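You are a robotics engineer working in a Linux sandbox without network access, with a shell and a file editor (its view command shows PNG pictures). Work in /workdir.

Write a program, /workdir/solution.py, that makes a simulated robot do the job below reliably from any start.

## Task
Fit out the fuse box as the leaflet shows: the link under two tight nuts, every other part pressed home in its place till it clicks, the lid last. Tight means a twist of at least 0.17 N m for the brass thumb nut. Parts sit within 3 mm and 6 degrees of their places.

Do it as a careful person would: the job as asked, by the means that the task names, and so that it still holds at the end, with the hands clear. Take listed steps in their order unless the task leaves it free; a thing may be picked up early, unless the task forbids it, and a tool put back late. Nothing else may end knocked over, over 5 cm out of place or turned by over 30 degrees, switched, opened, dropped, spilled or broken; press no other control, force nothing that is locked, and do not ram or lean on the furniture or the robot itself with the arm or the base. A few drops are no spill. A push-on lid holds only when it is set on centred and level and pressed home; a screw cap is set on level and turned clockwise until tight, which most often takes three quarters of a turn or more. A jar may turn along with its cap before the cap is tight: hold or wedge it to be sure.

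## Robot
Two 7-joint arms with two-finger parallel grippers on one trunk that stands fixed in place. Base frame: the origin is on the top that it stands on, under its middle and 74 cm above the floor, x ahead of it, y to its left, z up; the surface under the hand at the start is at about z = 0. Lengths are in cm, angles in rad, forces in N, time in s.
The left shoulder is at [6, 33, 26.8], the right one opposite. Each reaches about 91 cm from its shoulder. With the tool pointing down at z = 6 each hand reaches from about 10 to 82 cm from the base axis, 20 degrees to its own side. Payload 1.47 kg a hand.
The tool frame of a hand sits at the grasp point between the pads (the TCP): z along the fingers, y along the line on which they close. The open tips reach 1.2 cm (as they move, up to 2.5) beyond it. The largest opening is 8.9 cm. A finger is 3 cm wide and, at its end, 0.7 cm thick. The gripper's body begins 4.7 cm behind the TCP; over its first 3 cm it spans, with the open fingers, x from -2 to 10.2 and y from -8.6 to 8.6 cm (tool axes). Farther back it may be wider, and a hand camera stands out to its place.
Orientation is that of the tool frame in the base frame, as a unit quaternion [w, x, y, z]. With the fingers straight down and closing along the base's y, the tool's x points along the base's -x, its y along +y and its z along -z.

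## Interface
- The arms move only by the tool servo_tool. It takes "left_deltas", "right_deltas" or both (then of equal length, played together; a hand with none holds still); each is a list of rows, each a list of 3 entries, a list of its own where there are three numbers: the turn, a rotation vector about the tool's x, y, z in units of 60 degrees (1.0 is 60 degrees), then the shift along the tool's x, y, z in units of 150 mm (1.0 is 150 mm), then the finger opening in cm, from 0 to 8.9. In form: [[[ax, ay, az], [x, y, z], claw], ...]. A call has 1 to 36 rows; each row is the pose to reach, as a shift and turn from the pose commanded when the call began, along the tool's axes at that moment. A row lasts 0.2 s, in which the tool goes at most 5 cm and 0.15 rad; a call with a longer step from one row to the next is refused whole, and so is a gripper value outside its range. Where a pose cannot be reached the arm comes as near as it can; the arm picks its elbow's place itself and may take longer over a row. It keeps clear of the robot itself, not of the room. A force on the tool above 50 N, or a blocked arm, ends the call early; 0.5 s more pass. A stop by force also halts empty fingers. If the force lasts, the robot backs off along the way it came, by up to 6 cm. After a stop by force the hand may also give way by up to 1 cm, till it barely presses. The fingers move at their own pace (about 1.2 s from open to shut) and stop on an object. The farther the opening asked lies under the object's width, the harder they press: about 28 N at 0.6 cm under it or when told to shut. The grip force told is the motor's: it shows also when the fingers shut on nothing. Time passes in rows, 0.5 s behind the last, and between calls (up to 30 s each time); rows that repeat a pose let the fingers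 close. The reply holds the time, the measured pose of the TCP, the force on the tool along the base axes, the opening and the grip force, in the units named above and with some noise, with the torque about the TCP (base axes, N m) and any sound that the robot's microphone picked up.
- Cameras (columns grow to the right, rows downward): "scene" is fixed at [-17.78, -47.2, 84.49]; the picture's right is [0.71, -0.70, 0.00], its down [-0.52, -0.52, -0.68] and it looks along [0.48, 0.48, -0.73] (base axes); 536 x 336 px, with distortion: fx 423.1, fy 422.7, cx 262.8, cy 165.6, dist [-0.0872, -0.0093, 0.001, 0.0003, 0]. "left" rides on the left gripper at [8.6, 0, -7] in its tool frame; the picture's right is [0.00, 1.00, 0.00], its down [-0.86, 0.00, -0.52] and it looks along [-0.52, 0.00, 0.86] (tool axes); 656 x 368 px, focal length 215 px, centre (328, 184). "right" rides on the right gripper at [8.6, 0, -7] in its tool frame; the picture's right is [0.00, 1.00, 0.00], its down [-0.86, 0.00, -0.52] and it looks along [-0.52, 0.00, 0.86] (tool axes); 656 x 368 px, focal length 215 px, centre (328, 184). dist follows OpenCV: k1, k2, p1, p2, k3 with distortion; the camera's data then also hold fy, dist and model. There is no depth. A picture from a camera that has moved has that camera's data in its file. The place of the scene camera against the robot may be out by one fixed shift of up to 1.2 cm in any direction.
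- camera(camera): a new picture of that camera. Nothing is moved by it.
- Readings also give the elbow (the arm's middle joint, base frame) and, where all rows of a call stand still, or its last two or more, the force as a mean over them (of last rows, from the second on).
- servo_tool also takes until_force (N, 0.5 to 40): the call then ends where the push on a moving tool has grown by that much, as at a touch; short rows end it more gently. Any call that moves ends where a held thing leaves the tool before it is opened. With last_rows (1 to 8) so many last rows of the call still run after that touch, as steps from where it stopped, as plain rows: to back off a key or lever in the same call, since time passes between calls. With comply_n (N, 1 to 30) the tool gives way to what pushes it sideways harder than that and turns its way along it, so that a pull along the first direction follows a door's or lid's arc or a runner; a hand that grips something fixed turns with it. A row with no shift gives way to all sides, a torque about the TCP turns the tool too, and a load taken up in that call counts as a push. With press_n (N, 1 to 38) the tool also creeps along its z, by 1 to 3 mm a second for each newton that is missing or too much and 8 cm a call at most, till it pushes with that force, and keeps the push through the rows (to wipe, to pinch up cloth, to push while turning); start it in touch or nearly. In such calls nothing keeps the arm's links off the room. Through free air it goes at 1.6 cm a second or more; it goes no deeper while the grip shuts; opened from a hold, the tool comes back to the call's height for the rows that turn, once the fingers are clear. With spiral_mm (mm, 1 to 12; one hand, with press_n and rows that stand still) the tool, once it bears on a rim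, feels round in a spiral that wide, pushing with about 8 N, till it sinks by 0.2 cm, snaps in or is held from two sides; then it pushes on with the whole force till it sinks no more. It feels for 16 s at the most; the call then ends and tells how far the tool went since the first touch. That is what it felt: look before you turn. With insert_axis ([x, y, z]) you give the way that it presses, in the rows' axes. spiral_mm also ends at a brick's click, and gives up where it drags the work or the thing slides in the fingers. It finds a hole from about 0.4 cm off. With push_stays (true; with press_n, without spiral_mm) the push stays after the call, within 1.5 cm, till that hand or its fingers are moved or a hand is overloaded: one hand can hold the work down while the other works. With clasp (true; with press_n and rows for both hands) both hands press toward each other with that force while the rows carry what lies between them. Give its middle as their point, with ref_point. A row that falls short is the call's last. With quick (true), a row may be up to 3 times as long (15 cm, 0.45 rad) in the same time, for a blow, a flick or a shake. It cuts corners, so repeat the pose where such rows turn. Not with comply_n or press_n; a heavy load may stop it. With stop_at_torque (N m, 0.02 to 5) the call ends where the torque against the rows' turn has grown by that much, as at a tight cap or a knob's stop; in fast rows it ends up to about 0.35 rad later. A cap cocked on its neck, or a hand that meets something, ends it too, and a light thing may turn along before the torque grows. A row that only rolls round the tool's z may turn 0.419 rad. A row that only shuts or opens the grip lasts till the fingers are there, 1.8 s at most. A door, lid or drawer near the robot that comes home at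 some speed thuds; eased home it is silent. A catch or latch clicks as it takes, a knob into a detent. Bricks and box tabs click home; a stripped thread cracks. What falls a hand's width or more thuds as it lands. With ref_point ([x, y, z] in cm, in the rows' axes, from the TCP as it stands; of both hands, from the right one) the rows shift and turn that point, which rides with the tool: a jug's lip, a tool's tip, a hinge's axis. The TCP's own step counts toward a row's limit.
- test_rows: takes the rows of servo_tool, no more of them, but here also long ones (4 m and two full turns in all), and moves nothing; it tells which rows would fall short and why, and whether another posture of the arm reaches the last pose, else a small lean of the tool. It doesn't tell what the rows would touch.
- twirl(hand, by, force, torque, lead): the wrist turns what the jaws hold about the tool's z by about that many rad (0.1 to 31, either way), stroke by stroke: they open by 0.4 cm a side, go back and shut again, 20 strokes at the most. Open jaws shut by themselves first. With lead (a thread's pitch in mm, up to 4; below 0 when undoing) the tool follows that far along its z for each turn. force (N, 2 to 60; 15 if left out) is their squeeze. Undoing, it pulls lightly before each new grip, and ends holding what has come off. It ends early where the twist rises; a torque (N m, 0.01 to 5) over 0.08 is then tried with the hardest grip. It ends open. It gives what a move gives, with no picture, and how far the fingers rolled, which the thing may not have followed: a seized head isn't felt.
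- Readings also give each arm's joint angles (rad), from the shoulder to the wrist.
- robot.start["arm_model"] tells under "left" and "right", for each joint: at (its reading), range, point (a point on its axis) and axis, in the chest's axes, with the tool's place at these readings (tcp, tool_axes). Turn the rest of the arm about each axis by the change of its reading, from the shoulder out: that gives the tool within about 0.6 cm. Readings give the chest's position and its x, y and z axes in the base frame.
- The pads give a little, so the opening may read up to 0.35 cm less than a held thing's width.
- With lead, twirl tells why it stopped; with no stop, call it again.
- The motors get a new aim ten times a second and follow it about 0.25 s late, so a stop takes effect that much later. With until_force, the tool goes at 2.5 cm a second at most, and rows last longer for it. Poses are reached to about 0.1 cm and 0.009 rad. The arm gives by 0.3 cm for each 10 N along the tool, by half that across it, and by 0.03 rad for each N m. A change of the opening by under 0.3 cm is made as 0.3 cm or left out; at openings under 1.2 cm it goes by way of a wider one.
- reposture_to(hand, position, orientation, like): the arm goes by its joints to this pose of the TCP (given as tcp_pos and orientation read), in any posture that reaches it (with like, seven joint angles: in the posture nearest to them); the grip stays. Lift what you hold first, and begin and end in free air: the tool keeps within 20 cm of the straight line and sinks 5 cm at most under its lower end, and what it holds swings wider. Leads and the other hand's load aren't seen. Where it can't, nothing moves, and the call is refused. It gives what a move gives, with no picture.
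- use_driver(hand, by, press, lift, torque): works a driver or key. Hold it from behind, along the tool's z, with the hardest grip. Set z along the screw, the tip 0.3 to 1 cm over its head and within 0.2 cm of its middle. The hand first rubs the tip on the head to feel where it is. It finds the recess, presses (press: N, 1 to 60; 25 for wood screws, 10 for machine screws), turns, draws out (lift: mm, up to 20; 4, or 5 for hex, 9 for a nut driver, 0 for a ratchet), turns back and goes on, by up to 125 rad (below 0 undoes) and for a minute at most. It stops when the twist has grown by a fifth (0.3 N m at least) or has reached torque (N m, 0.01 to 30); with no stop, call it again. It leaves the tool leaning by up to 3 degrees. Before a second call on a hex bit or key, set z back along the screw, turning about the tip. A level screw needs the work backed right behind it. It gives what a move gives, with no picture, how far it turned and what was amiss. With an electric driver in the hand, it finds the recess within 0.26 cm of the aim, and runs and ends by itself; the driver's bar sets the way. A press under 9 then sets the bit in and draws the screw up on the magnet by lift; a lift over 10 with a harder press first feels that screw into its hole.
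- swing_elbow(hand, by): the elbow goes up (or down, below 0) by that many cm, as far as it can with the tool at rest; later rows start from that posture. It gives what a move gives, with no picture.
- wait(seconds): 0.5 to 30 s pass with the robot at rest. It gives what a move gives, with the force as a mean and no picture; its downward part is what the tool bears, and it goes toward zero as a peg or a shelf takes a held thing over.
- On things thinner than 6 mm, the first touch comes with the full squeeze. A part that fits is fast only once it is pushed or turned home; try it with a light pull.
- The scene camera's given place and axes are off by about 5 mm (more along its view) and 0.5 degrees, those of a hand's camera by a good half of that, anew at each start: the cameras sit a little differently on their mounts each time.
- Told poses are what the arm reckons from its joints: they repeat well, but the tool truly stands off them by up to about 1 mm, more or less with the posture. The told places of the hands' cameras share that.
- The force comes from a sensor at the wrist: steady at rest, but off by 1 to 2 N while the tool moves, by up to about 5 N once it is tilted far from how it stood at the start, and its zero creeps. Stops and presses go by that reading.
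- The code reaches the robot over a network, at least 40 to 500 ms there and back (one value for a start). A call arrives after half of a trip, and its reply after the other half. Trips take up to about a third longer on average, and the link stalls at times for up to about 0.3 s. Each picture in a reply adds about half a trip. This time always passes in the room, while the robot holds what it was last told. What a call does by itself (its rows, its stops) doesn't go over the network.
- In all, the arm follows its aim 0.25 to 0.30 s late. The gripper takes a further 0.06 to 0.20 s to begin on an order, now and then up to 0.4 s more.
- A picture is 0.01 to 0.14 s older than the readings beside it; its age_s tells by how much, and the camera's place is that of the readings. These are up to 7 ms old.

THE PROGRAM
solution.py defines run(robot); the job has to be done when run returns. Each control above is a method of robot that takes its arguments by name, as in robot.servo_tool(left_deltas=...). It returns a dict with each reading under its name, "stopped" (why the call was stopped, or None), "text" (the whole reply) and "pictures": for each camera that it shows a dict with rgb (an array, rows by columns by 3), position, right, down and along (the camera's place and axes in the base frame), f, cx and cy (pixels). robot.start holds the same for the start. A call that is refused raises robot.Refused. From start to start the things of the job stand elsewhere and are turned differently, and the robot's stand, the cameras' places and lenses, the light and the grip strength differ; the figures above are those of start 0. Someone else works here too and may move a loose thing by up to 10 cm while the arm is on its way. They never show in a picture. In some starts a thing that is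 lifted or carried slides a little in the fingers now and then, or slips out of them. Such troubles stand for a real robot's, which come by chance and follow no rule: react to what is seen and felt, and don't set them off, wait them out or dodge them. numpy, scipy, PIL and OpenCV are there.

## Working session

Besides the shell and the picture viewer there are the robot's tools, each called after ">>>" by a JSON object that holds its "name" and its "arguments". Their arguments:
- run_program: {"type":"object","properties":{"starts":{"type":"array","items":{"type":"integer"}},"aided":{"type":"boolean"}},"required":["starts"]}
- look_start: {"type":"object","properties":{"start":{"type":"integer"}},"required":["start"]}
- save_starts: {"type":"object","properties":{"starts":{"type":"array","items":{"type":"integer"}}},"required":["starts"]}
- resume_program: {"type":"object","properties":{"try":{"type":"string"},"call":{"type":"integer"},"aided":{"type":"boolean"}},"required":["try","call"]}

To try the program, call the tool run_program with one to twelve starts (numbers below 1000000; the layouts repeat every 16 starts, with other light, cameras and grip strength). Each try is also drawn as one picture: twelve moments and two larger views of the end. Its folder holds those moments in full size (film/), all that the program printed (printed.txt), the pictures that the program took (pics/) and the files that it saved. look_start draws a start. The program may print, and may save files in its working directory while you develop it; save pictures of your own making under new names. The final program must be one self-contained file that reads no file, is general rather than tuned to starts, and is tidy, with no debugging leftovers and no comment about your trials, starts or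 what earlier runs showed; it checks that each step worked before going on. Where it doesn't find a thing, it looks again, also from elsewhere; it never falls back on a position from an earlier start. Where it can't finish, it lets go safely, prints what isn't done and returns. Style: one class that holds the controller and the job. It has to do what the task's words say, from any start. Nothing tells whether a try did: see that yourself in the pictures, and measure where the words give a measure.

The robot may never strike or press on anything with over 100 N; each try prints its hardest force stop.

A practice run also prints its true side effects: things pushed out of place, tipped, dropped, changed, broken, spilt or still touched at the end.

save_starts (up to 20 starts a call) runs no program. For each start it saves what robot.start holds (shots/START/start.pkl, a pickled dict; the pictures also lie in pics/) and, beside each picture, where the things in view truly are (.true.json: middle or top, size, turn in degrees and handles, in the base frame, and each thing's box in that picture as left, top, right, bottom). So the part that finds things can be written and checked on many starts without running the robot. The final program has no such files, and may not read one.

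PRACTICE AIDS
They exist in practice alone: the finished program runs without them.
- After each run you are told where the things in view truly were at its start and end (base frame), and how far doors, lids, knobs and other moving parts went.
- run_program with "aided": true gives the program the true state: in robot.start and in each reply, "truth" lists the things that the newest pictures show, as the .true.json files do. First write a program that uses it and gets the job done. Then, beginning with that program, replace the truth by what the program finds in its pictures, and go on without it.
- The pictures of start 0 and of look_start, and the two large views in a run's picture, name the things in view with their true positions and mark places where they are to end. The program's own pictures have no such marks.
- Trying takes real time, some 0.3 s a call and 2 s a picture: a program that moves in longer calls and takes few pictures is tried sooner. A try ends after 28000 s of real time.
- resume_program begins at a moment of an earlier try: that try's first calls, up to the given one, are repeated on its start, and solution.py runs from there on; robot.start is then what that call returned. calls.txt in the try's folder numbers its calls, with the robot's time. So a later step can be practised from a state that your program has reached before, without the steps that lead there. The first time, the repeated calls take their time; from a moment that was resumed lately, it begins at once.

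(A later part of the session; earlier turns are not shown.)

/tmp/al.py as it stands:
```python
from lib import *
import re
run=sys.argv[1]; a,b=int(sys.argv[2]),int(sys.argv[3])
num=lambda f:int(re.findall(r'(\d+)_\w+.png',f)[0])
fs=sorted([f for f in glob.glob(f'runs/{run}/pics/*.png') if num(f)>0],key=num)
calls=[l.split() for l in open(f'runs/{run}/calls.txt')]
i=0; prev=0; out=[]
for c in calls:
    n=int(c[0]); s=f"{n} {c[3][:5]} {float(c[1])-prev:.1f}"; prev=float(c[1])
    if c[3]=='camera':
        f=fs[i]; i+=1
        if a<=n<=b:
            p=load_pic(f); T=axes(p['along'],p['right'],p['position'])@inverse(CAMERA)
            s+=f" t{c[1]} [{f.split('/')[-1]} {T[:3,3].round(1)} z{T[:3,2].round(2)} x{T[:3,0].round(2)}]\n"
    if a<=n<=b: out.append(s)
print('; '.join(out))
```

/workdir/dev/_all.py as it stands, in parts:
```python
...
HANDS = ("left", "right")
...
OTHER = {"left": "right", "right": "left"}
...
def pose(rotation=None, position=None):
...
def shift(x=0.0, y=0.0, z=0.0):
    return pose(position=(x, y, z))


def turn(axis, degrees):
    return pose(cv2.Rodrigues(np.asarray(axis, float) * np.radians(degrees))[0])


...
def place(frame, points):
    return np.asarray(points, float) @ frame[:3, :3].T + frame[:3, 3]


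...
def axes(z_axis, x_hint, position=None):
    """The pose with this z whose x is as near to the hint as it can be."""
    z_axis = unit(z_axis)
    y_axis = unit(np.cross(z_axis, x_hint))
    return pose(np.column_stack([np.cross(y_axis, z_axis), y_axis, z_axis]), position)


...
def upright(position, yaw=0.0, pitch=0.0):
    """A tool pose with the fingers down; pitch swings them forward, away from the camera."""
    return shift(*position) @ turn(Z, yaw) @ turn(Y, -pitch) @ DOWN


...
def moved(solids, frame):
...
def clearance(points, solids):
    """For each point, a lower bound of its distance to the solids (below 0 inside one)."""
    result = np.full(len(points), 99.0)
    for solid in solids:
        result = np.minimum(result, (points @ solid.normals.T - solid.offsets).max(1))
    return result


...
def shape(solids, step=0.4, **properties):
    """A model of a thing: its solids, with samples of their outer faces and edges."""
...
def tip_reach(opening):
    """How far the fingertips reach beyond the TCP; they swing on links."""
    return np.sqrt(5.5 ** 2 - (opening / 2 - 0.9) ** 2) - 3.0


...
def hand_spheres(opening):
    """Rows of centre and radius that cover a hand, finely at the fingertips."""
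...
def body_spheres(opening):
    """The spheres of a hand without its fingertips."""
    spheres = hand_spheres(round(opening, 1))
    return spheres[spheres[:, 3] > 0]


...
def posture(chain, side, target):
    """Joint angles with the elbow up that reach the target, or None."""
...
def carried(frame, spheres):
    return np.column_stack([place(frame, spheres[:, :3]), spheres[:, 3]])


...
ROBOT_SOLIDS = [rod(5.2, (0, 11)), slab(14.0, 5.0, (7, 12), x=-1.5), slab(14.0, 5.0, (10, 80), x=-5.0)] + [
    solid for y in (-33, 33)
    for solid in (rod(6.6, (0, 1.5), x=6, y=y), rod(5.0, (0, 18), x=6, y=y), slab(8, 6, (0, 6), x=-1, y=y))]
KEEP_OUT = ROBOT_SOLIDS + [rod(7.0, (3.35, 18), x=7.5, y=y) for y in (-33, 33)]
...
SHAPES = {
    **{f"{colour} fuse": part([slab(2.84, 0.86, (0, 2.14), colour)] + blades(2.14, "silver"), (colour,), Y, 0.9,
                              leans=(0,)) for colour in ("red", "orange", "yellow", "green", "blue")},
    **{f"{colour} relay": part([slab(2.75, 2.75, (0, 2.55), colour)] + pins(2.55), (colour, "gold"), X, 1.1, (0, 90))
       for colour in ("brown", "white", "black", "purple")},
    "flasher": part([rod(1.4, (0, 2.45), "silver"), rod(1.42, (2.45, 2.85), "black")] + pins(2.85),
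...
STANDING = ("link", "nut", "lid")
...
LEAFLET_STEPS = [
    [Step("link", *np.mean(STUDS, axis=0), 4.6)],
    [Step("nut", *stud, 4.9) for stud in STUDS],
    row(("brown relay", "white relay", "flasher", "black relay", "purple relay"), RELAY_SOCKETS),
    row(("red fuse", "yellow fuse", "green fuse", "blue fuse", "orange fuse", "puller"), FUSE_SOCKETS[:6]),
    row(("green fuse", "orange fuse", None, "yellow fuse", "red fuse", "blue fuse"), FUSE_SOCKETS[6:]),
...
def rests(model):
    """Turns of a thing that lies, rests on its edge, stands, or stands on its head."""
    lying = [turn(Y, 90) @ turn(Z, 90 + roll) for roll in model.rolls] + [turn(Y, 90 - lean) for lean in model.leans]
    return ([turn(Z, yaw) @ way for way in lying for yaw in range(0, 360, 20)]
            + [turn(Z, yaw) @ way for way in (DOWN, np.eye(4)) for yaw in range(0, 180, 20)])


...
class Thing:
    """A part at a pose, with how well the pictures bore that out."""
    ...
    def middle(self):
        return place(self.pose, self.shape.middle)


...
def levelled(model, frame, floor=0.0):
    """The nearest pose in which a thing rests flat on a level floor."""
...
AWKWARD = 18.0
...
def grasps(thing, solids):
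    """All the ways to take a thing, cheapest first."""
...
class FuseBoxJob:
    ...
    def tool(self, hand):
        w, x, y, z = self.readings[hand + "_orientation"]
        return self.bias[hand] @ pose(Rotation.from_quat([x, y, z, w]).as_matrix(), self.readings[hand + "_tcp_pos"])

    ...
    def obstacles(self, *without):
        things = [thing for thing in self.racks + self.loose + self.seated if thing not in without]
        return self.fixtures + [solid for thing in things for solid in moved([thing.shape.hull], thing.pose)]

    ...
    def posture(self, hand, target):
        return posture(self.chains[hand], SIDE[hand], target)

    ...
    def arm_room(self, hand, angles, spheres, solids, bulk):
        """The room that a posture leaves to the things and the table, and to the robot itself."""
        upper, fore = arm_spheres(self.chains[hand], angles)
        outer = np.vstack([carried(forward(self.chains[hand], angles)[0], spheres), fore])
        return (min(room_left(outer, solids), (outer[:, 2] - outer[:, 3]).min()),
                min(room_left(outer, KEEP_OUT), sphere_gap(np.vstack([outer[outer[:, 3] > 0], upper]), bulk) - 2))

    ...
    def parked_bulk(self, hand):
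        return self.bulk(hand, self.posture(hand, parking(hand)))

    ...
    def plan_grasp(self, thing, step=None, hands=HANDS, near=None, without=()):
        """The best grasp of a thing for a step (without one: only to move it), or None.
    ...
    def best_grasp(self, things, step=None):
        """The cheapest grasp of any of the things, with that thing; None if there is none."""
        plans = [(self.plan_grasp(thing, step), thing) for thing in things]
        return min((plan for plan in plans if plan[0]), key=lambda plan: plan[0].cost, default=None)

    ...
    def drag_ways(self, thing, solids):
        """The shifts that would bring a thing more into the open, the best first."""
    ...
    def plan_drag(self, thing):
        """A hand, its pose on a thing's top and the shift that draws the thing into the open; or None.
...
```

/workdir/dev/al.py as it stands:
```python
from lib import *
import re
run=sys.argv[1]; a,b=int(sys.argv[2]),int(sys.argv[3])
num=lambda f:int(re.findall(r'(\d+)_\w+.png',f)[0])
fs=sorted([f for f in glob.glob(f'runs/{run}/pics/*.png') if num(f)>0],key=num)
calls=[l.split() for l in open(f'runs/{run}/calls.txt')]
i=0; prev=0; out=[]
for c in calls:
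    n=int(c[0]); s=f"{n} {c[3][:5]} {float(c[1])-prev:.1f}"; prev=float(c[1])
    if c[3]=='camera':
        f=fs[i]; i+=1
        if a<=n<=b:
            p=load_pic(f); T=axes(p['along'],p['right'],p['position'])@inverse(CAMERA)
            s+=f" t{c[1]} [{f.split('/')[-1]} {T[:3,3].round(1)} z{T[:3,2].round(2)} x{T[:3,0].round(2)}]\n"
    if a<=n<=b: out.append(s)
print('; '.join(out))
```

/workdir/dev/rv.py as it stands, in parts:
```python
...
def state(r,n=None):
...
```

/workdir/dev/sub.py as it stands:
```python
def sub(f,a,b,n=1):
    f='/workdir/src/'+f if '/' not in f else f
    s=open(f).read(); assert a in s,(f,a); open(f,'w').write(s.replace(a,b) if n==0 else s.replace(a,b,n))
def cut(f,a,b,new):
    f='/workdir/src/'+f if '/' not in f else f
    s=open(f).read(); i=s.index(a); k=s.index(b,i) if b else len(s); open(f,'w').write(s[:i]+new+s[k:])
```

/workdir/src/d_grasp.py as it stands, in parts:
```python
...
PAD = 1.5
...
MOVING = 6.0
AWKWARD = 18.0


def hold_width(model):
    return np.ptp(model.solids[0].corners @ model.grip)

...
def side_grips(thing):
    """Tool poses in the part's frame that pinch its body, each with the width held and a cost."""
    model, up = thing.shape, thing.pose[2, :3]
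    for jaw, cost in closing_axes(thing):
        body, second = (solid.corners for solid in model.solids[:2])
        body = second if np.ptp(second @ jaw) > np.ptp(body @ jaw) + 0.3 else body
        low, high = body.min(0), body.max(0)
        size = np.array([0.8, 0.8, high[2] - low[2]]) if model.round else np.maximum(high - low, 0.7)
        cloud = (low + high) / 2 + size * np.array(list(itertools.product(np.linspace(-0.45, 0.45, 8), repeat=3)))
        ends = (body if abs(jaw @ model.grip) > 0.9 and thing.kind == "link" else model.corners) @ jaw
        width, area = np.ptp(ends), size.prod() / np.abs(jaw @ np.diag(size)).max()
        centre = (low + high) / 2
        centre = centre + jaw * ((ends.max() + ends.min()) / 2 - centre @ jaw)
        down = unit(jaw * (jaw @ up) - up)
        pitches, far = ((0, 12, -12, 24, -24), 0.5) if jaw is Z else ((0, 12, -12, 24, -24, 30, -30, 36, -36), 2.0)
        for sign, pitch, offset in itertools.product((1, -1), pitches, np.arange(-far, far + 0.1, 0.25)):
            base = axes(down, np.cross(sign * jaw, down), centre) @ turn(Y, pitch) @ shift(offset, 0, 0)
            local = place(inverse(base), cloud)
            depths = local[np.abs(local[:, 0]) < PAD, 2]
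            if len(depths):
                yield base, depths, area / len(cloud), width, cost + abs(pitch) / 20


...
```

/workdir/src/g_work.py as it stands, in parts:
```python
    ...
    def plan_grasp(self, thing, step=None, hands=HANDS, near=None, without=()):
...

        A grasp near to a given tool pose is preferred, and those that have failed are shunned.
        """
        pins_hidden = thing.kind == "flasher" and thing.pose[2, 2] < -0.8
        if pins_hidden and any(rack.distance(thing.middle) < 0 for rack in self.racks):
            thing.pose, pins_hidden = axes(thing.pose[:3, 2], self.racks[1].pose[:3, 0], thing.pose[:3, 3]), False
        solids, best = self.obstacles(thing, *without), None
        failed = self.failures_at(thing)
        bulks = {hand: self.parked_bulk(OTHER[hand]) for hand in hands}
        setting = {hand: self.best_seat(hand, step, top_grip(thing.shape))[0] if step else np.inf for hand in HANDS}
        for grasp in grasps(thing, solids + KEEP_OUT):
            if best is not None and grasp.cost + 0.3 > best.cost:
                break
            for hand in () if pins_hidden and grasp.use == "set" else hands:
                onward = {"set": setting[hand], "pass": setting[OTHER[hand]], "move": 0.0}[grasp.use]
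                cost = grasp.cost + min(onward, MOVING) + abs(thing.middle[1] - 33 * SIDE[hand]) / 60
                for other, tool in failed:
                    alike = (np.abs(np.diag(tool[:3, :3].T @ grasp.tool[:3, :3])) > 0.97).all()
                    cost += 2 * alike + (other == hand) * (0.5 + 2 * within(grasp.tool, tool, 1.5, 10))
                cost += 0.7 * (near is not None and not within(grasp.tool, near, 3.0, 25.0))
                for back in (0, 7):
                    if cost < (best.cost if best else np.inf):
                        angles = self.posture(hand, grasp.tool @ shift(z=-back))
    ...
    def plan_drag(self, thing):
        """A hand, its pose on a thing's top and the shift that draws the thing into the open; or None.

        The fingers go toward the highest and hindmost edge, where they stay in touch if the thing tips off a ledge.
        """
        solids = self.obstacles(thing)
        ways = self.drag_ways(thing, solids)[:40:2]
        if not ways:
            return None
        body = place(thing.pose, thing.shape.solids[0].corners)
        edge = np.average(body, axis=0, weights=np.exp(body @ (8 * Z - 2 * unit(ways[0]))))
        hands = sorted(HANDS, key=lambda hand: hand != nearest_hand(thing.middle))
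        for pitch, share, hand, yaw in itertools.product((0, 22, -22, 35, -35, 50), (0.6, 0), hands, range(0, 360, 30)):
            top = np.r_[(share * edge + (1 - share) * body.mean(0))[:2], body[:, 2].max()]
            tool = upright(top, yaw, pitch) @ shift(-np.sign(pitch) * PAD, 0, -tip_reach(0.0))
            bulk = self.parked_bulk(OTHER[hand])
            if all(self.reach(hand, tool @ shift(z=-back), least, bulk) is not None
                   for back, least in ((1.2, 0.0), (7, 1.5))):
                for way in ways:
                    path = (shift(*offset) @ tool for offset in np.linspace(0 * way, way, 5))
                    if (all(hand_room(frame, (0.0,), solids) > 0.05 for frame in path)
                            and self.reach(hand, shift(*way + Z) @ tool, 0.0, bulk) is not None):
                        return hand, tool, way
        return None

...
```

```bash
cd /workdir && ./mk >/dev/null; ./py dev/al.py 060_start177 380 1255 | grep -o '[0-9]* camer[^]]*\] z\[[^]]*\]' | awk '{ $2="";$3=""; print }' | awk '{printf "%s | ", $0} NR%3==0{print ""}' | cut -c1-260 | sed -n '1,42p'
```

```text
380   t1182.0 [430_left.png [24.8 23.9 10.6] z[-0.14 -0.38 -0.91] | 392   t1212.2 [443_right.png [24.4 -1.7 15.9] z[-0.34 0.74 -0.58] | 393   t1212.9 [444_left.png [21.1 9.3 10.1] z[-0.48 -0.3 -0.82] | 
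414   t1291.4 [466_right.png [ 5.8 -12.2 13.3] z[-0.03 -0.15 -0.99] | 418   t1301.0 [470_right.png [ 5.5 -13.6 9.7] z[-0.03 -0.21 -0.98] | 438   t1353.8 [491_left.png [34. 26.9 8.1] z[ 0. 0.11 -0.99] | 
441   t1359.2 [494_left.png [34.8 27.9 10. ] z[-0. 0. -1.] | 451   t1384.4 [504_left.png [22.6 0.9 16.9] z[-0.28 -0. -0.96] | 453   t1392.0 [506_left.png [18. 15.3 17. ] z[ 0. 0.28 -0.96] | 
455   t1400.0 [508_left.png [27.6 14.9 17. ] z[-0.28 0. -0.96] | 457   t1417.7 [511_left.png [18.1 20.2 15.7] z[-0.1 0.11 -0.99] | 459   t1420.2 [513_left.png [20.1 25.3 15.7] z[-0.15 0. -0.99] | 
463   t1435.8 [517_right.png [21. 18.5 22.3] z[ 0.02 0. -1. ] | 466   t1444.7 [520_right.png [ 50.9 -45.6 16.9] z[ 0. -0.28 -0.96] | 468   t1447.7 [522_right.png [ 18.4 -45.1 16.9] z[-0.28 -0. -0.96] | 
471   t1457.3 [525_right.png [ 46.3 -10.1 16.2] z[-0.02 0. -1. ] | 474   t1464.9 [528_right.png [ 19.4 -10.1 16.9] z[ 0.28 -0. -0.96] | 476   t1467.5 [530_right.png [ 9.1 -10.1 16.9] z[ 0.28 -0. -0.96] | 
479   t1476.1 [533_right.png [27. 26.3 22.2] z[ 0.02 -0. -1. ] | 484   t1491.7 [538_left.png [51. 30.6 16.3] z[-0. 0.02 -1. ] | 488   t1501.8 [543_left.png [51. 60.6 17. ] z[-0. -0.28 -0.96] | 
490   t1505.1 [545_left.png [19.4 61.1 17. ] z[ 0.28 0. -0.96] | 492   t1507.5 [547_left.png [ 9.1 61. 17. ] z[ 0.28 0. -0.96] | 494   t1521.7 [549_left.png [18. 20.1 15.7] z[-0.11 0.11 -0.99] | 
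496   t1524.2 [551_left.png [20.1 25.3 15.7] z[-0.15 0. -0.99] | 500   t1539.5 [555_right.png [21.1 18.6 22.3] z[ 0.02 -0. -1. ] | 502   t1546.6 [557_right.png [ 35.5 -26. 16.9] z[-0.28 -0. -0.96] | 
504   t1549.0 [559_right.png [35.5 -3.6 17. ] z[-0.28 -0. -0.96] | 506   t1553.1 [561_right.png [19. -3. 16.9] z[ 0. 0.28 -0.96] | 508   t1555.3 [563_right.png [13.3 -3.1 16.9] z[-0. 0.28 -0.96] | 
510   t1560.0 [565_right.png [21.4 19.8 22.3] z[ 0.02 -0. -1. ] | 515   t1576.7 [571_left.png [ 19. -18.2 22.4] z[ 0. 0.02 -1. ] | 517   t1585.3 [573_left.png [35.5 19.5 17. ] z[-0.28 -0. -0.96] | 
519   t1593.3 [575_left.png [19. 20. 17.] z[-0. 0.28 -0.96] | 521   t1597.3 [577_left.png [35.5 42. 17. ] z[-0.28 -0. -0.96] | 523   t1616.7 [579_left.png [18. 20.2 15.7] z[-0.11 0.11 -0.99] | 
525   t1619.3 [581_left.png [20.1 25.3 15.7] z[-0.15 -0. -0.99] | 529   t1634.0 [585_right.png [21.1 18.5 22.2] z[ 0.02 -0. -1. ] | 532   t1643.0 [588_right.png [ 50.9 -45.6 16.9] z[ 0. -0.28 -0.96] | 
534   t1646.1 [590_right.png [ 18.4 -45.2 16.9] z[-0.28 0. -0.96] | 537   t1655.6 [593_right.png [ 46.3 -10.2 16.3] z[-0.02 -0. -1. ] | 540   t1663.4 [597_right.png [ 19.4 -10.2 17. ] z[ 0.28 -0. -0.96] | 
542   t1666.0 [599_right.png [ 9. -10.2 16.9] z[ 0.28 -0. -0.96] | 545   t1674.8 [602_right.png [27. 26.3 22.3] z[ 0.02 -0. -1. ] | 550   t1690.7 [607_left.png [51. 30.7 16.3] z[ 0. 0.02 -1. ] | 
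554   t1700.9 [611_left.png [51. 60.6 16.9] z[-0. -0.28 -0.96] | 556   t1704.2 [613_left.png [19.4 61.1 17. ] z[ 0.28 0. -0.96] | 558   t1706.7 [615_left.png [ 9. 61.1 17. ] z[ 0.28 -0. -0.96] | 
560   t1720.8 [617_left.png [18. 20.2 15.7] z[-0.11 0.1 -0.99] | 562   t1724.2 [619_left.png [20.1 25.2 15.7] z[-0.15 -0. -0.99] | 567   t1740.1 [624_right.png [13. 10.4 22.3] z[-0. -0.03 -1. ] | 
570   t1748.4 [627_right.png [ 43.9 -35.7 16.9] z[ 0.28 0. -0.96] | 574   t1755.9 [632_right.png [42.9 -6.9 17. ] z[-0.28 -0. -0.96] | 577   t1761.5 [635_right.png [18.9 -6.4 17. ] z[-0. 0.28 -0.96] | 
580   t1766.7 [638_right.png [ 9.9 -6.9 16.9] z[-0.28 -0. -0.96] | 590   t1791.4 [654_right.png [23.5 23. 16.2] z[ 0.02 -0. -1. ] | 594   t1804.0 [658_left.png [43.9 22.8 17. ] z[ 0.28 0. -0.96] | 
597   t1810.0 [661_left.png [43. 51.6 17.1] z[-0.28 0. -0.96] | 599   t1818.3 [663_left.png [19. 51. 17.] z[-0. -0.28 -0.96] | 601   t1820.4 [665_left.png [10.5 51.1 17. ] z[-0. -0.28 -0.96] | 
603   t1842.0 [667_left.png [18. 20.2 15.7] z[-0.11 0.11 -0.99] | 605   t1844.5 [669_left.png [20.2 25.3 15.7] z[-0.15 -0. -0.99] | 609   t1860.6 [674_right.png [21.1 18.5 22.4] z[ 0.02 0. -1. ] | 
612   t1867.1 [677_right.png [ 43.5 -36. 16.9] z[ 0. -0.28 -0.96] | 615   t1872.9 [680_right.png [43.5 -7.4 16.9] z[ 0. -0.28 -0.96] | 617   t1875.9 [682_right.png [19.4 -6.9 16.9] z[ 0.28 -0. -0.96] | 
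620   t1884.3 [685_right.png [ 9.9 -6.8 16.9] z[-0.28 -0. -0.96] | 623   t1891.6 [688_right.png [23.5 23. 16.2] z[ 0.02 -0. -1. ] | 627   t1903.0 [692_left.png [43.5 22.3 16.9] z[-0. -0.28 -0.96] | 
629   t1905.8 [694_left.png [43.5 51.1 17. ] z[ 0. -0.28 -0.96] | 631   t1913.1 [696_left.png [18.5 51.6 17. ] z[-0.28 -0.01 -0.96] | 633   t1915.5 [698_left.png [10. 51.5 17. ] z[-0.28 -0.01 -0.96] | 
635   t1933.2 [700_left.png [18. 20.2 15.7] z[-0.11 0.1 -0.99] | 637   t1935.7 [702_left.png [20.1 25.2 15.7] z[-0.15 0. -0.99] | 642   t1952.7 [708_right.png [13. 10.4 22.3] z[-0. -0.03 -1. ] | 
645   t1958.5 [711_right.png [ 50.3 -45. 16.9] z[-0.28 -0. -0.96] | 648   t1969.0 [714_right.png [ 19. -44.6 16.9] z[ 0. 0.28 -0.96] | 651   t1975.8 [717_right.png [ 46.3 -10.1 16.3] z[-0.02 0. -1. ] | 
654   t1985.0 [720_right.png [ 19. -10.6 17. ] z[ 0. -0.28 -0.96] | 656   t1987.2 [722_right.png [ 8.5 -10.6 16.9] z[ 0. -0.28 -0.96] | 659   t1998.4 [725_right.png [19. 18.2 22.3] z[-0. -0.02 -1. ] | 
665   t2013.4 [731_left.png [46.4 26. 16.3] z[-0.02 -0. -1. ] | 668   t2024.3 [734_left.png [50.5 61. 17. ] z[-0.28 0. -0.96] | 671   t2030.3 [737_left.png [19. 61.5 17. ] z[ 0. 0.28 -0.96] | 
673   t2032.8 [739_left.png [ 8.6 61.5 17. ] z[ 0. 0.28 -0.96] | 677   t2051.3 [743_left.png [ 8.6 71.6 8. ] z[-0.11 -0. -0.99] | 681   t2058.1 [748_left.png [ 7.7 72.1 9.7] z[ 0. -0. -1.] | 
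683   t2068.9 [750_left.png [-0.7 72.1 9.7] z[ 0.21 0. -0.98] | 689   t2093.6 [756_left.png [ 27.1 -26.3 22.4] z[ 0.02 0. -1. ] | 691   t2099.0 [758_left.png [36. 19.2 17. ] z[-0. -0.28 -0.96] | 
693   t2102.9 [760_left.png [18.5 19.5 17. ] z[-0.28 0. -0.96] | 695   t2106.1 [762_left.png [36. 41.6 17. ] z[-0. -0.28 -0.96] | 698   t2114.2 [765_right.png [ 35.9 -26.6 17. ] z[-0. -0.28 -0.96] | 
700   t2117.4 [767_right.png [36. -4.2 16.9] z[ 0. -0.28 -0.96] | 702   t2121.4 [769_right.png [19.4 -3.6 16.9] z[ 0.28 -0. -0.96] | 704   t2127.4 [771_right.png [12.9 -3.6 16.9] z[-0.28 0. -0.96] | 
706   t2133.4 [773_right.png [21.4 19.8 22.3] z[ 0.03 -0. -1. ] | 710   t2165.0 [778_left.png [18. 20.2 15.8] z[-0.11 0.11 -0.99] | 712   t2167.6 [780_left.png [20.1 25.3 15.7] z[-0.15 -0. -0.99] | 
717   t2184.4 [785_right.png [12.9 10.3 22.3] z[-0. -0.02 -1. ] | 720   t2190.3 [788_right.png [ 50.3 -45. 16.9] z[-0.28 -0. -0.96] | 723   t2201.0 [791_right.png [ 19. -44.6 16.9] z[ 0. 0.28 -0.96] | 
726   t2207.9 [794_right.png [ 46.3 -10.1 16.3] z[-0.02 -0. -1. ] | 729   t2217.4 [797_right.png [ 19. -10.6 17. ] z[ 0. -0.28 -0.96] | 731   t2219.6 [799_right.png [ 8.5 -10.7 16.9] z[ 0. -0.28 -0.96] | 
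734   t2230.7 [802_right.png [19. 18.1 22.3] z[ 0. -0.02 -1. ] | 740   t2245.7 [808_left.png [46.4 26.1 16.3] z[-0.02 0. -1. ] | 743   t2256.7 [811_left.png [50.6 61.1 17. ] z[-0.28 0. -0.96] | 
746   t2262.6 [814_left.png [19. 61.5 17. ] z[ 0. 0.28 -0.96] | 748   t2265.1 [816_left.png [ 8.6 61.5 17. ] z[ 0. 0.28 -0.96] | 752   t2283.9 [821_left.png [23.3 73.7 8.6] z[ 0. -0.11 -0.99] | 
755   t2291.9 [824_left.png [21.1 72.8 10.1] z[ 0.21 -0. -0.98] | 757   t2305.9 [826_left.png [23.4 65.3 17. ] z[ 0. -0.28 -0.96] | 759   t2309.1 [828_left.png [18.8 79.8 17. ] z[ 0.28 -0. -0.96] | 
761   t2312.3 [830_left.png [28.4 79.3 16.9] z[ 0. -0.28 -0.96] | 764   t2323.3 [833_left.png [43.5 22.4 17. ] z[ 0. -0.28 -0.96] | 766   t2326.8 [835_left.png [43.4 51. 16.9] z[-0. -0.28 -0.96] | 
768   t2334.1 [837_left.png [18.5 51.5 17. ] z[-0.28 -0. -0.96] | 770   t2337.2 [839_left.png [10.1 51.6 17. ] z[-0.28 -0. -0.96] | 773   t2345.8 [842_right.png [ 43.4 -36.1 16.9] z[ 0. -0.28 -0.96] | 
777   t2353.1 [846_right.png [43.4 -7.4 16.9] z[ 0. -0.28 -0.96] | 779   t2356.1 [848_right.png [19.4 -6.9 16.9] z[ 0.28 -0. -0.96] | 782   t2363.8 [851_right.png [ 9.9 -6.9 16.9] z[-0.28 -0. -0.96] | 
785   t2370.8 [854_right.png [23.5 23.1 16.3] z[ 0.02 -0. -1. ] | 792   t2397.2 [861_left.png [37.1 7.9 8. ] z[ 0.07 0.08 -0.99] | 796   t2404.0 [866_left.png [37.4 8.9 9.7] z[ 0.16 -0.14 -0.98] | 
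```

View /workdir/runs/060_start177/film.png

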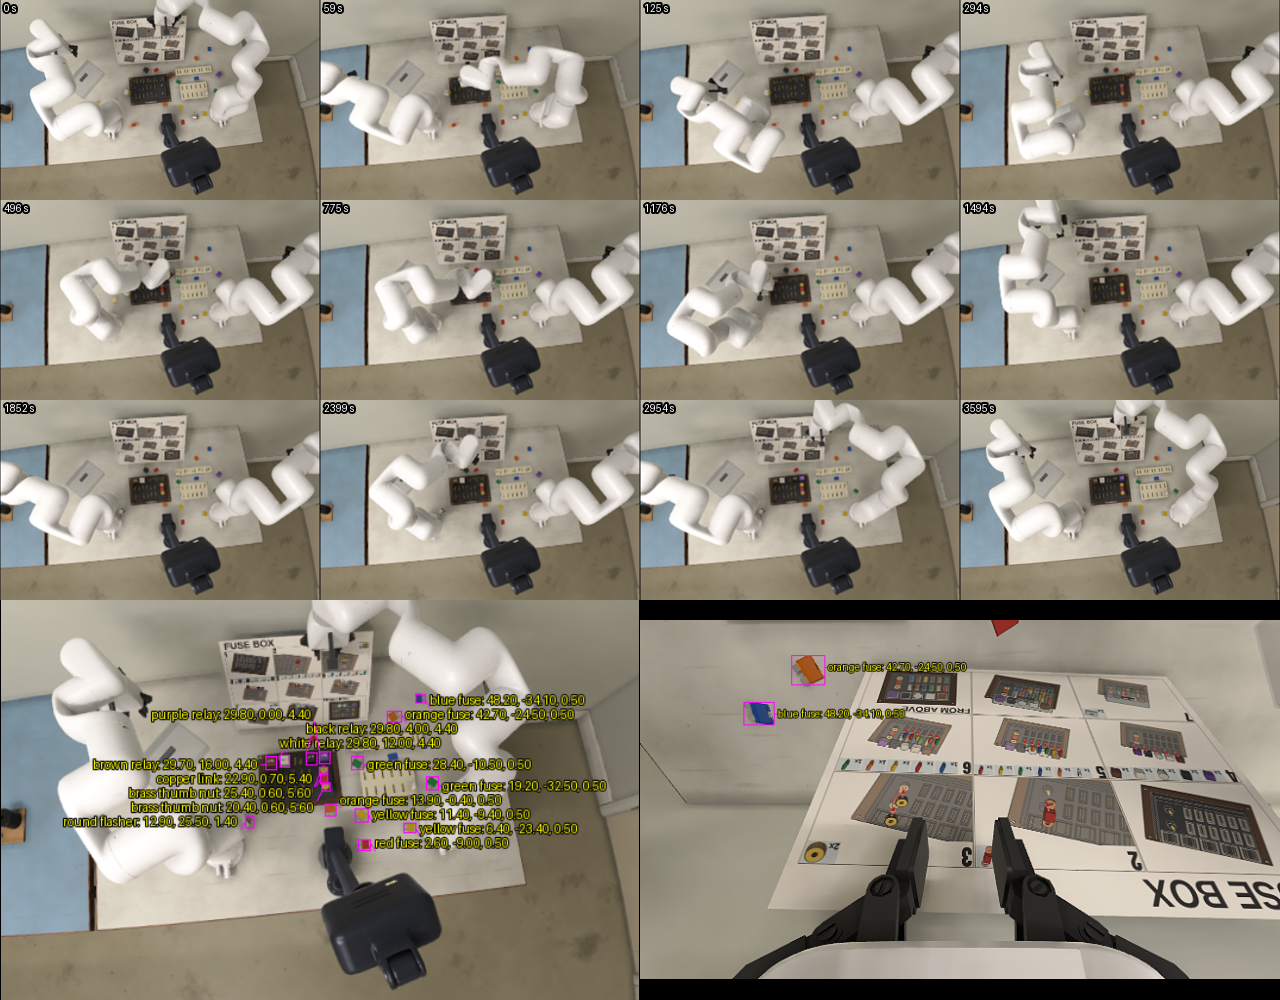

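```bash
cd /workdir && cat > dev/p11.py <<'E'
from rv import *
import collections
np.set_printoptions(precision=2,suppress=True,linewidth=200)
j=state('038_start81',350); j.note=lambda *a:0; j.bias={h:np.eye(4) for h in HANDS}
j.failed_grasps=[]; j.held=dict.fromkeys(HANDS); j.loose=[t for t in j.loose if t.kind!='flasher']
step=[s for g in LEAFLET_STEPS for s in g if s.kind=='flasher'][0]
m=SHAPES['flasher']
for yaw in (-139,41,-49,131):
    F=levelled(m,shift(12.9,25.5,0)@turn(Z,yaw)@turn(Y,90)@shift(*-m.middle))
    t=Thing('flasher',F); j.loose.append(t); t0=time.time()
    g=j.plan_grasp(t,step); d=j.plan_drag(t)
    print(yaw,t.middle, 'grasp', g and (g.hand,g.use,round(g.cost,1),g.tool[:3,2].round(2)), 'drag', d and (d[0],d[1][:3,2].round(2),d[2].round(1)), len(j.drag_ways(t,j.obstacles(t))), f'{time.time()-t0:.0f}s')
    solids=j.obstacles(t); gs=grasps(t,solids+KEEP_OUT); why=collections.Counter()
    for g in gs:
        for h in HANDS:
            r=[]
            for back in(0,7):
                a=j.posture(h,g.tool@shift(z=-back))
                if a is None: r.append('ik'); continue
                th,own=j.arm_room(h,a,body_spheres(g.opening),solids,j.parked_bulk(OTHER[h]))
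                r.append('things' if th<.2 else 'own' if own<.3 else 'ok')
            why[(h,*r,tuple(g.tool[:3,2].round(1)))]+=1
    print(len(gs)); 
    if yaw==-139:
        for k,v in sorted(why.items()): print('   ',k[:3],np.array(k[3]),v)
    j.loose.remove(t)
for t in j.loose: print(t.kind,t.middle,end='; ')
E
./py dev/p11.py; cat > /tmp/q1.py <<'E'
import cv2, numpy as np
fs=['511_left','513_left']
cv2.imwrite('v/q1.png',np.hstack([cv2.imread(f'runs/060_start177/pics/{f}.png') for f in fs]))
E
./py /tmp/q1.py
```

```text
-139 [12.9  25.5   1.42] grasp None drag ('left', array([-0.29,  0.5 , -0.82]), array([ 6.1, -3.5,  0. ])) 137 2s
4
    ('left', 'own', 'ok') [-0.3  0.3 -0.9] 1
    ('left', 'things', 'ok') [-0.3  0.3 -0.9] 3
    ('right', 'own', 'own') [-0.3  0.3 -0.9] 1
    ('right', 'things', 'own') [-0.3  0.3 -0.9] 3
41 [12.9  25.5   1.42] grasp None drag ('left', array([-0.29,  0.5 , -0.82]), array([ 6.1, -3.5,  0. ])) 137 2s
5
-49 [12.9  25.5   1.42] grasp None drag ('left', array([-0.29,  0.5 , -0.82]), array([ 6.1, -3.5,  0. ])) 137 2s
6
131 [12.9  25.5   1.42] grasp ('left', 'move', np.float64(16.9), array([-0.39,  0.44, -0.81])) drag ('left', array([-0.29,  0.5 , -0.82]), array([ 6.1, -3.5,  0. ])) 135 2s
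17
red fuse [36.59  2.5   0.43]; blue fuse [ 28.33 -21.96   0.43]; black relay [37.78  8.78  1.38]; red fuse [ 2.62 -9.01  0.43]; green fuse [ 19.1  -32.53   0.43]; orange fuse [ 42.65 -24.45   0.43]; blue fuse [ 48.16 -33.99   0.43]; green fuse [ 28.39 -10.51   0.43]; purple relay [ 30.34 -36.7    1.38]; orange fuse [13.92 -0.48  0.43]; lid [35.2  47.41  3.3 ]; yellow fuse [11.41 -9.4   0.43]; yellow fuse [  6.44 -23.43   0.43]; white relay [23.94 21.77  1.49]; puller [ 18.37 -25.98   2.66]; 
```

View /workdir/v/q1.png

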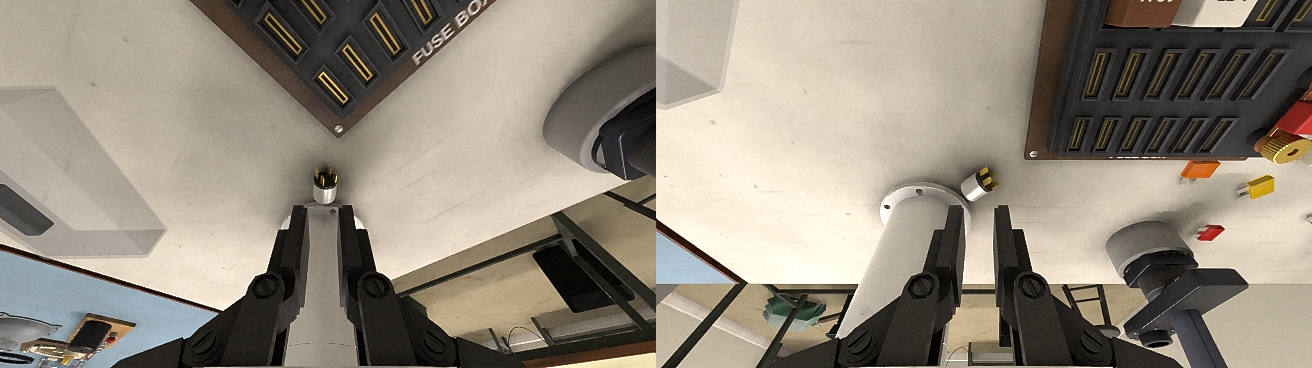

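```bash
cd /workdir; cat > dev/cover.py <<'E'
# ./py dev/cover.py ZONE FIRST COUNT : things that lie against something; is there a grasp or a drag?
from rv import *
from multiprocessing import Pool
np.set_printoptions(precision=1,suppress=True,linewidth=200)
RUNS=['038_start80','038_start81','038_start82','038_start84','038_start89','038_start91','032_start65','032_start74','032_start75']
KINDS=['flasher','nut','red fuse','flasher','black relay','puller','nut','red fuse','link']
def setup(zone,seed):
    rng=np.random.default_rng(seed)
    j=state(RUNS[seed%len(RUNS)],int(rng.choice([100,350,600,900]))); j.note=lambda *a:0; j.bias={h:np.eye(4) for h in HANDS}
    j.failed_grasps=[]; j.held=dict.fromkeys(HANDS); kind=KINDS[rng.integers(len(KINDS))]
    j.loose=[t for t in j.loose if t.kind!=kind]; m=SHAPES[kind]
    step=[s for g in LEAFLET_STEPS for s in g if s.kind==kind][0]
    target={'base':ROBOT_SOLIDS[3:],'trunk':ROBOT_SOLIDS[:1],'box':j.fixtures[:1],'leaflet':j.fixtures[-1:],'wall':j.fixtures[-2:-1],'rack':[s for r in j.racks for s in moved([r.shape.hull],r.pose)]}[zone]
    want=rng.choice([0.3,0.3,1.5,3.0]); R=rests(m); allsolids=j.obstacles()+ROBOT_SOLIDS
    while True:
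        p=np.array([rng.uniform(0,78),rng.uniform(-60,60),0.5])
        if not 0<clearance(p[None],target)[0]<want+3: continue
        F=levelled(m,shift(*p)@turn(Z,rng.uniform(0,360))@R[rng.integers(len(R)-(0 if kind in STANDING else 9))]@shift(*-m.middle))
        if kind not in STANDING and F[2,2]<-0.7: continue
        if kind.endswith(('fuse','puller')) and abs(F[2,0])>.7 and rng.random()<.8: continue
        pts=place(F,m.faces[:,:3])
        if clearance(pts,allsolids).min()>0.02 and clearance(pts,target).min()<want: break
    t=Thing(kind,F); j.loose.append(t); return j,t,step,clearance(pts,target).min()
def trial(a):
    j,t,step,d=setup(*a); t0=time.time()
    g=j.plan_grasp(t,step); dr=None if g and g.cost<AWKWARD else j.plan_drag(t)
    near=[o for o in j.loose if o is not t and clearance(t.middle[None],moved([o.shape.hull],o.pose))[0]<4.5]
    how='grasp' if g and g.cost<AWKWARD else 'neigh' if near and j.plan_grasp(t,without=near) and j.best_grasp(near) else 'drag' if dr else 'awk' if g else 'NONE'
    return how,f"{a[1]} {how} {t.kind} {t.middle} gap {d:.1f} z{t.pose[:3,2]} box{j.box[:2,3].round(0)} "+(f"{g.hand} {g.use} {g.cost:.0f} {g.tool[:3,2]}" if g else '')+f" {time.time()-t0:.0f}s"
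if __name__=='__main__':
    zone=sys.argv[1]; a,n=int(sys.argv[2]),int(sys.argv[3])
    with Pool(3) as p: res=p.map(trial,[(zone,s) for s in range(a,a+n)],1)
    for how,l in res:
        if how=='NONE' or len(sys.argv)>4: print(l)
    print(zone,dict(collections.Counter(h for h,_ in res)))
E
nproc; time ./py dev/cover.py base 0 60; for z in trunk box rack; do ./py dev/cover.py $z 0 30; done
```

```text
2
2 NONE red fuse [ 14.5 -31.    0.4] gap 0.3 z[0.3 1.  0. ] box[35. 13.]  6s
5 NONE red fuse [ 14.3 -35.6   0.4] gap 0.2 z[ 0.8  0.6 -0. ] box[35. -2.]  5s
8 NONE red fuse [ 14.  -30.8   0.4] gap 0.2 z[1.  0.2 0. ] box[35. -2.]  6s
13 NONE red fuse [ 14.1 -33.6   0.4] gap 0.1 z[-0.2 -1.  -0. ] box[35.  8.]  7s
15 NONE nut [ 13.5 -34.5   0.8] gap 0.1 z[ 0. -0. -1.] box[25.  8.]  7s
17 NONE red fuse [ 12.6 -36.2   1.4] gap 0.1 z[-0.1 -1.   0. ] box[35. -2.]  6s
26 NONE black relay [15.2 36.3  1.4] gap 1.0 z[ 1.  -0.2  0. ] box[35. -2.]  6s
27 NONE nut [12.7 29.2  0.8] gap 0.1 z[0. 0. 1.] box[35.  3.]  8s
31 NONE link [ 1.5 26.5  1. ] gap 0.1 z[0.8 0.6 0. ] box[35.  8.]  5s
34 NONE flasher [  0.1 -26.9   1.4] gap 0.1 z[0.4 0.9 0. ] box[35. 13.]  4s
44 NONE nut [ 14.1 -31.2   1.1] gap 0.8 z[-0.4 -0.9  0. ] box[35. -2.]  5s
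50 NONE red fuse [14.7 30.   0.4] gap 0.8 z[-0.4  0.9  0. ] box[35. -2.]  5s
51 NONE link [ 13.5 -29.6   0.8] gap 0.8 z[0. 0. 1.] box[25.  8.]  5s
52 NONE puller [14.7 34.1  0.5] gap 0.1 z[ 1.  -0.1  0. ] box[35. 13.]  5s
55 NONE red fuse [ 14.6 -35.6   0.4] gap 0.4 z[ 0.8 -0.6  0. ] box[25.  8.]  5s
base {'grasp': 21, 'NONE': 15, 'drag': 23, 'awk': 1}
18 NONE flasher [ 0.5 -6.8  1.4] gap 0.2 z[-1.   0.2  0. ] box[35.  3.]  4s
20 NONE red fuse [ 6.5 -3.1  0.4] gap 0.2 z[ 0.8 -0.6  0. ] box[35. 13.]  3s
28 NONE red fuse [5.6 2.  1.4] gap 0.2 z[-0.1  1.   0. ] box[25.  8.]  2s
trunk {'drag': 16, 'grasp': 9, 'neigh': 1, 'NONE': 3, 'awk': 1}
box {'grasp': 29, 'neigh': 1}
rack {'grasp': 22, 'awk': 1, 'neigh': 4, 'drag': 3}
real	1m8.659s
user	2m12.065s
sys	0m0.260s
```

```bash
cd /workdir && cat > /tmp/ed2.py <<'E'
import sys; sys.path.insert(0,'dev')
from sub import sub, cut
sub('src/d_grasp.py','''        pitches, far = ((0, 12, -12, 24, -24), 0.5) if jaw is Z else ((0, 12, -12, 24, -24, 30, -30, 36, -36), 2.0)
''','''        pitches, far = (PITCHES[:5], 0.5) if jaw is Z else (PITCHES, 2.0)
''')
sub('src/d_grasp.py','''                yield base, depths, area / len(cloud), width, cost + abs(pitch) / 20
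''','''                yield base, depths, area / len(cloud), width, cost + abs(pitch) / 20 + 3 * (abs(pitch) > 40)
''')
sub('src/d_grasp.py','''AWKWARD = 18.0
''','''AWKWARD = 18.0
# Degrees by which a hand may pitch to pinch a part, and by which it may pitch and roll to drag one.
PITCHES = (0, 12, -12, 24, -24, 30, -30, 36, -36, 45, 54)
LEANS = ((0, 0), (22, 0), (-22, 0), (35, 0), (-35, 0), (50, 0), (0, 42), (0, -42), (0, 54), (0, -54))
''')
sub('src/g_work.py','''        for pitch, share, hand, yaw in itertools.product((0, 22, -22, 35, -35, 50), (0.6, 0), hands, range(0, 360, 30)):
            top = np.r_[(share * edge + (1 - share) * body.mean(0))[:2], body[:, 2].max()]
            tool = upright(top, yaw, pitch) @ shift(-np.sign(pitch) * PAD, 0, -tip_reach(0.0))
            bulk = self.parked_bulk(OTHER[hand])
''','''        bulks = {hand: self.parked_bulk(OTHER[hand]) for hand in hands}
        tries = [*itertools.product(LEANS, (0.6, 0)), *itertools.product(LEANS, (-0.6,))]
        for ((pitch, roll), share), hand, yaw in itertools.product(tries, hands, range(0, 360, 30)):
            top = np.r_[(share * edge + (1 - share) * body.mean(0))[:2], body[:, 2].max()]
            tool, bulk = upright(top, yaw, pitch) @ turn(X, roll), bulks[hand]
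            tool = tool @ shift(-np.sign(pitch) * PAD, -np.sign(roll) * 0.7, -tip_reach(0.0))
''')
E
./py /tmp/ed2.py; cat > /tmp/q3.py <<'E'
import sys; sys.path.insert(0,'dev')
from lib import *
for pitch,roll in LEANS:
    tool=upright((0,0,0),0,pitch)@turn(X,roll)@shift(-np.sign(pitch)*PAD,-np.sign(roll)*0.7,-tip_reach(0.0))
    s=carried(tool,hand_spheres(0.0)); print(pitch,roll,(s[:,2]-s[:,3]).min().round(2),place(tool,(9.2,0,-8)).round(1),tool[:3,2].round(2))
# which sign of pitch in side_grips has the camera up?
b=axes(-Z,X)@turn(Y,45); print(place(b,(9.2,0,-8)))
E
./py /tmp/q3.py; time ./py dev/cover.py base 0 60;  ./py dev/cover.py trunk 0 30
```

```text
0 0 0.0 [-9.2  0.  10.4] [ 0.  0. -1.]
22 0 0.0 [-11.    0.    6.8] [ 0.37  0.   -0.93]
-22 0 0.0 [-6.   0.  13.7] [-0.37  0.   -0.93]
35 0 0.0 [-12.3   0.    4.1] [ 0.57  0.   -0.82]
-35 0 0.0 [-2.8  0.  14.7] [-0.57  0.   -0.82]
50 0 -1.6 [-12.9   0.    0.8] [ 0.77  0.   -0.64]
0 42 0.0 [-9.2  6.5  8.2] [ 0.   -0.67 -0.74]
0 -42 0.0 [-9.2 -6.5  8.2] [ 0.    0.67 -0.74]
0 54 -0.0 [-9.2  8.   6.7] [ 0.   -0.81 -0.59]
0 -54 -0.0 [-9.2 -8.   6.7] [ 0.    0.81 -0.59]
[ 0.849  0.    12.162]
2 NONE red fuse [ 14.5 -31.    0.4] gap 0.3 z[0.3 1.  0. ] box[35. 13.]  11s
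8 NONE red fuse [ 14.  -30.8   0.4] gap 0.2 z[1.  0.2 0. ] box[35. -2.]  11s
15 NONE nut [ 13.5 -34.5   0.8] gap 0.1 z[ 0. -0. -1.] box[25.  8.]  14s
27 NONE nut [12.7 29.2  0.8] gap 0.1 z[0. 0. 1.] box[35.  3.]  15s
44 NONE nut [ 14.1 -31.2   1.1] gap 0.8 z[-0.4 -0.9  0. ] box[35. -2.]  10s
50 NONE red fuse [14.7 30.   0.4] gap 0.8 z[-0.4  0.9  0. ] box[35. -2.]  12s
52 NONE puller [14.7 34.1  0.5] gap 0.1 z[ 1.  -0.1  0. ] box[35. 13.]  11s
55 NONE red fuse [ 14.6 -35.6   0.4] gap 0.4 z[ 0.8 -0.6  0. ] box[25.  8.]  12s
base {'grasp': 21, 'NONE': 8, 'drag': 30, 'awk': 1}
trunk {'drag': 19, 'grasp': 9, 'neigh': 1, 'awk': 1}
real	1m33.551s
user	3m1.459s
sys	0m0.166s
```

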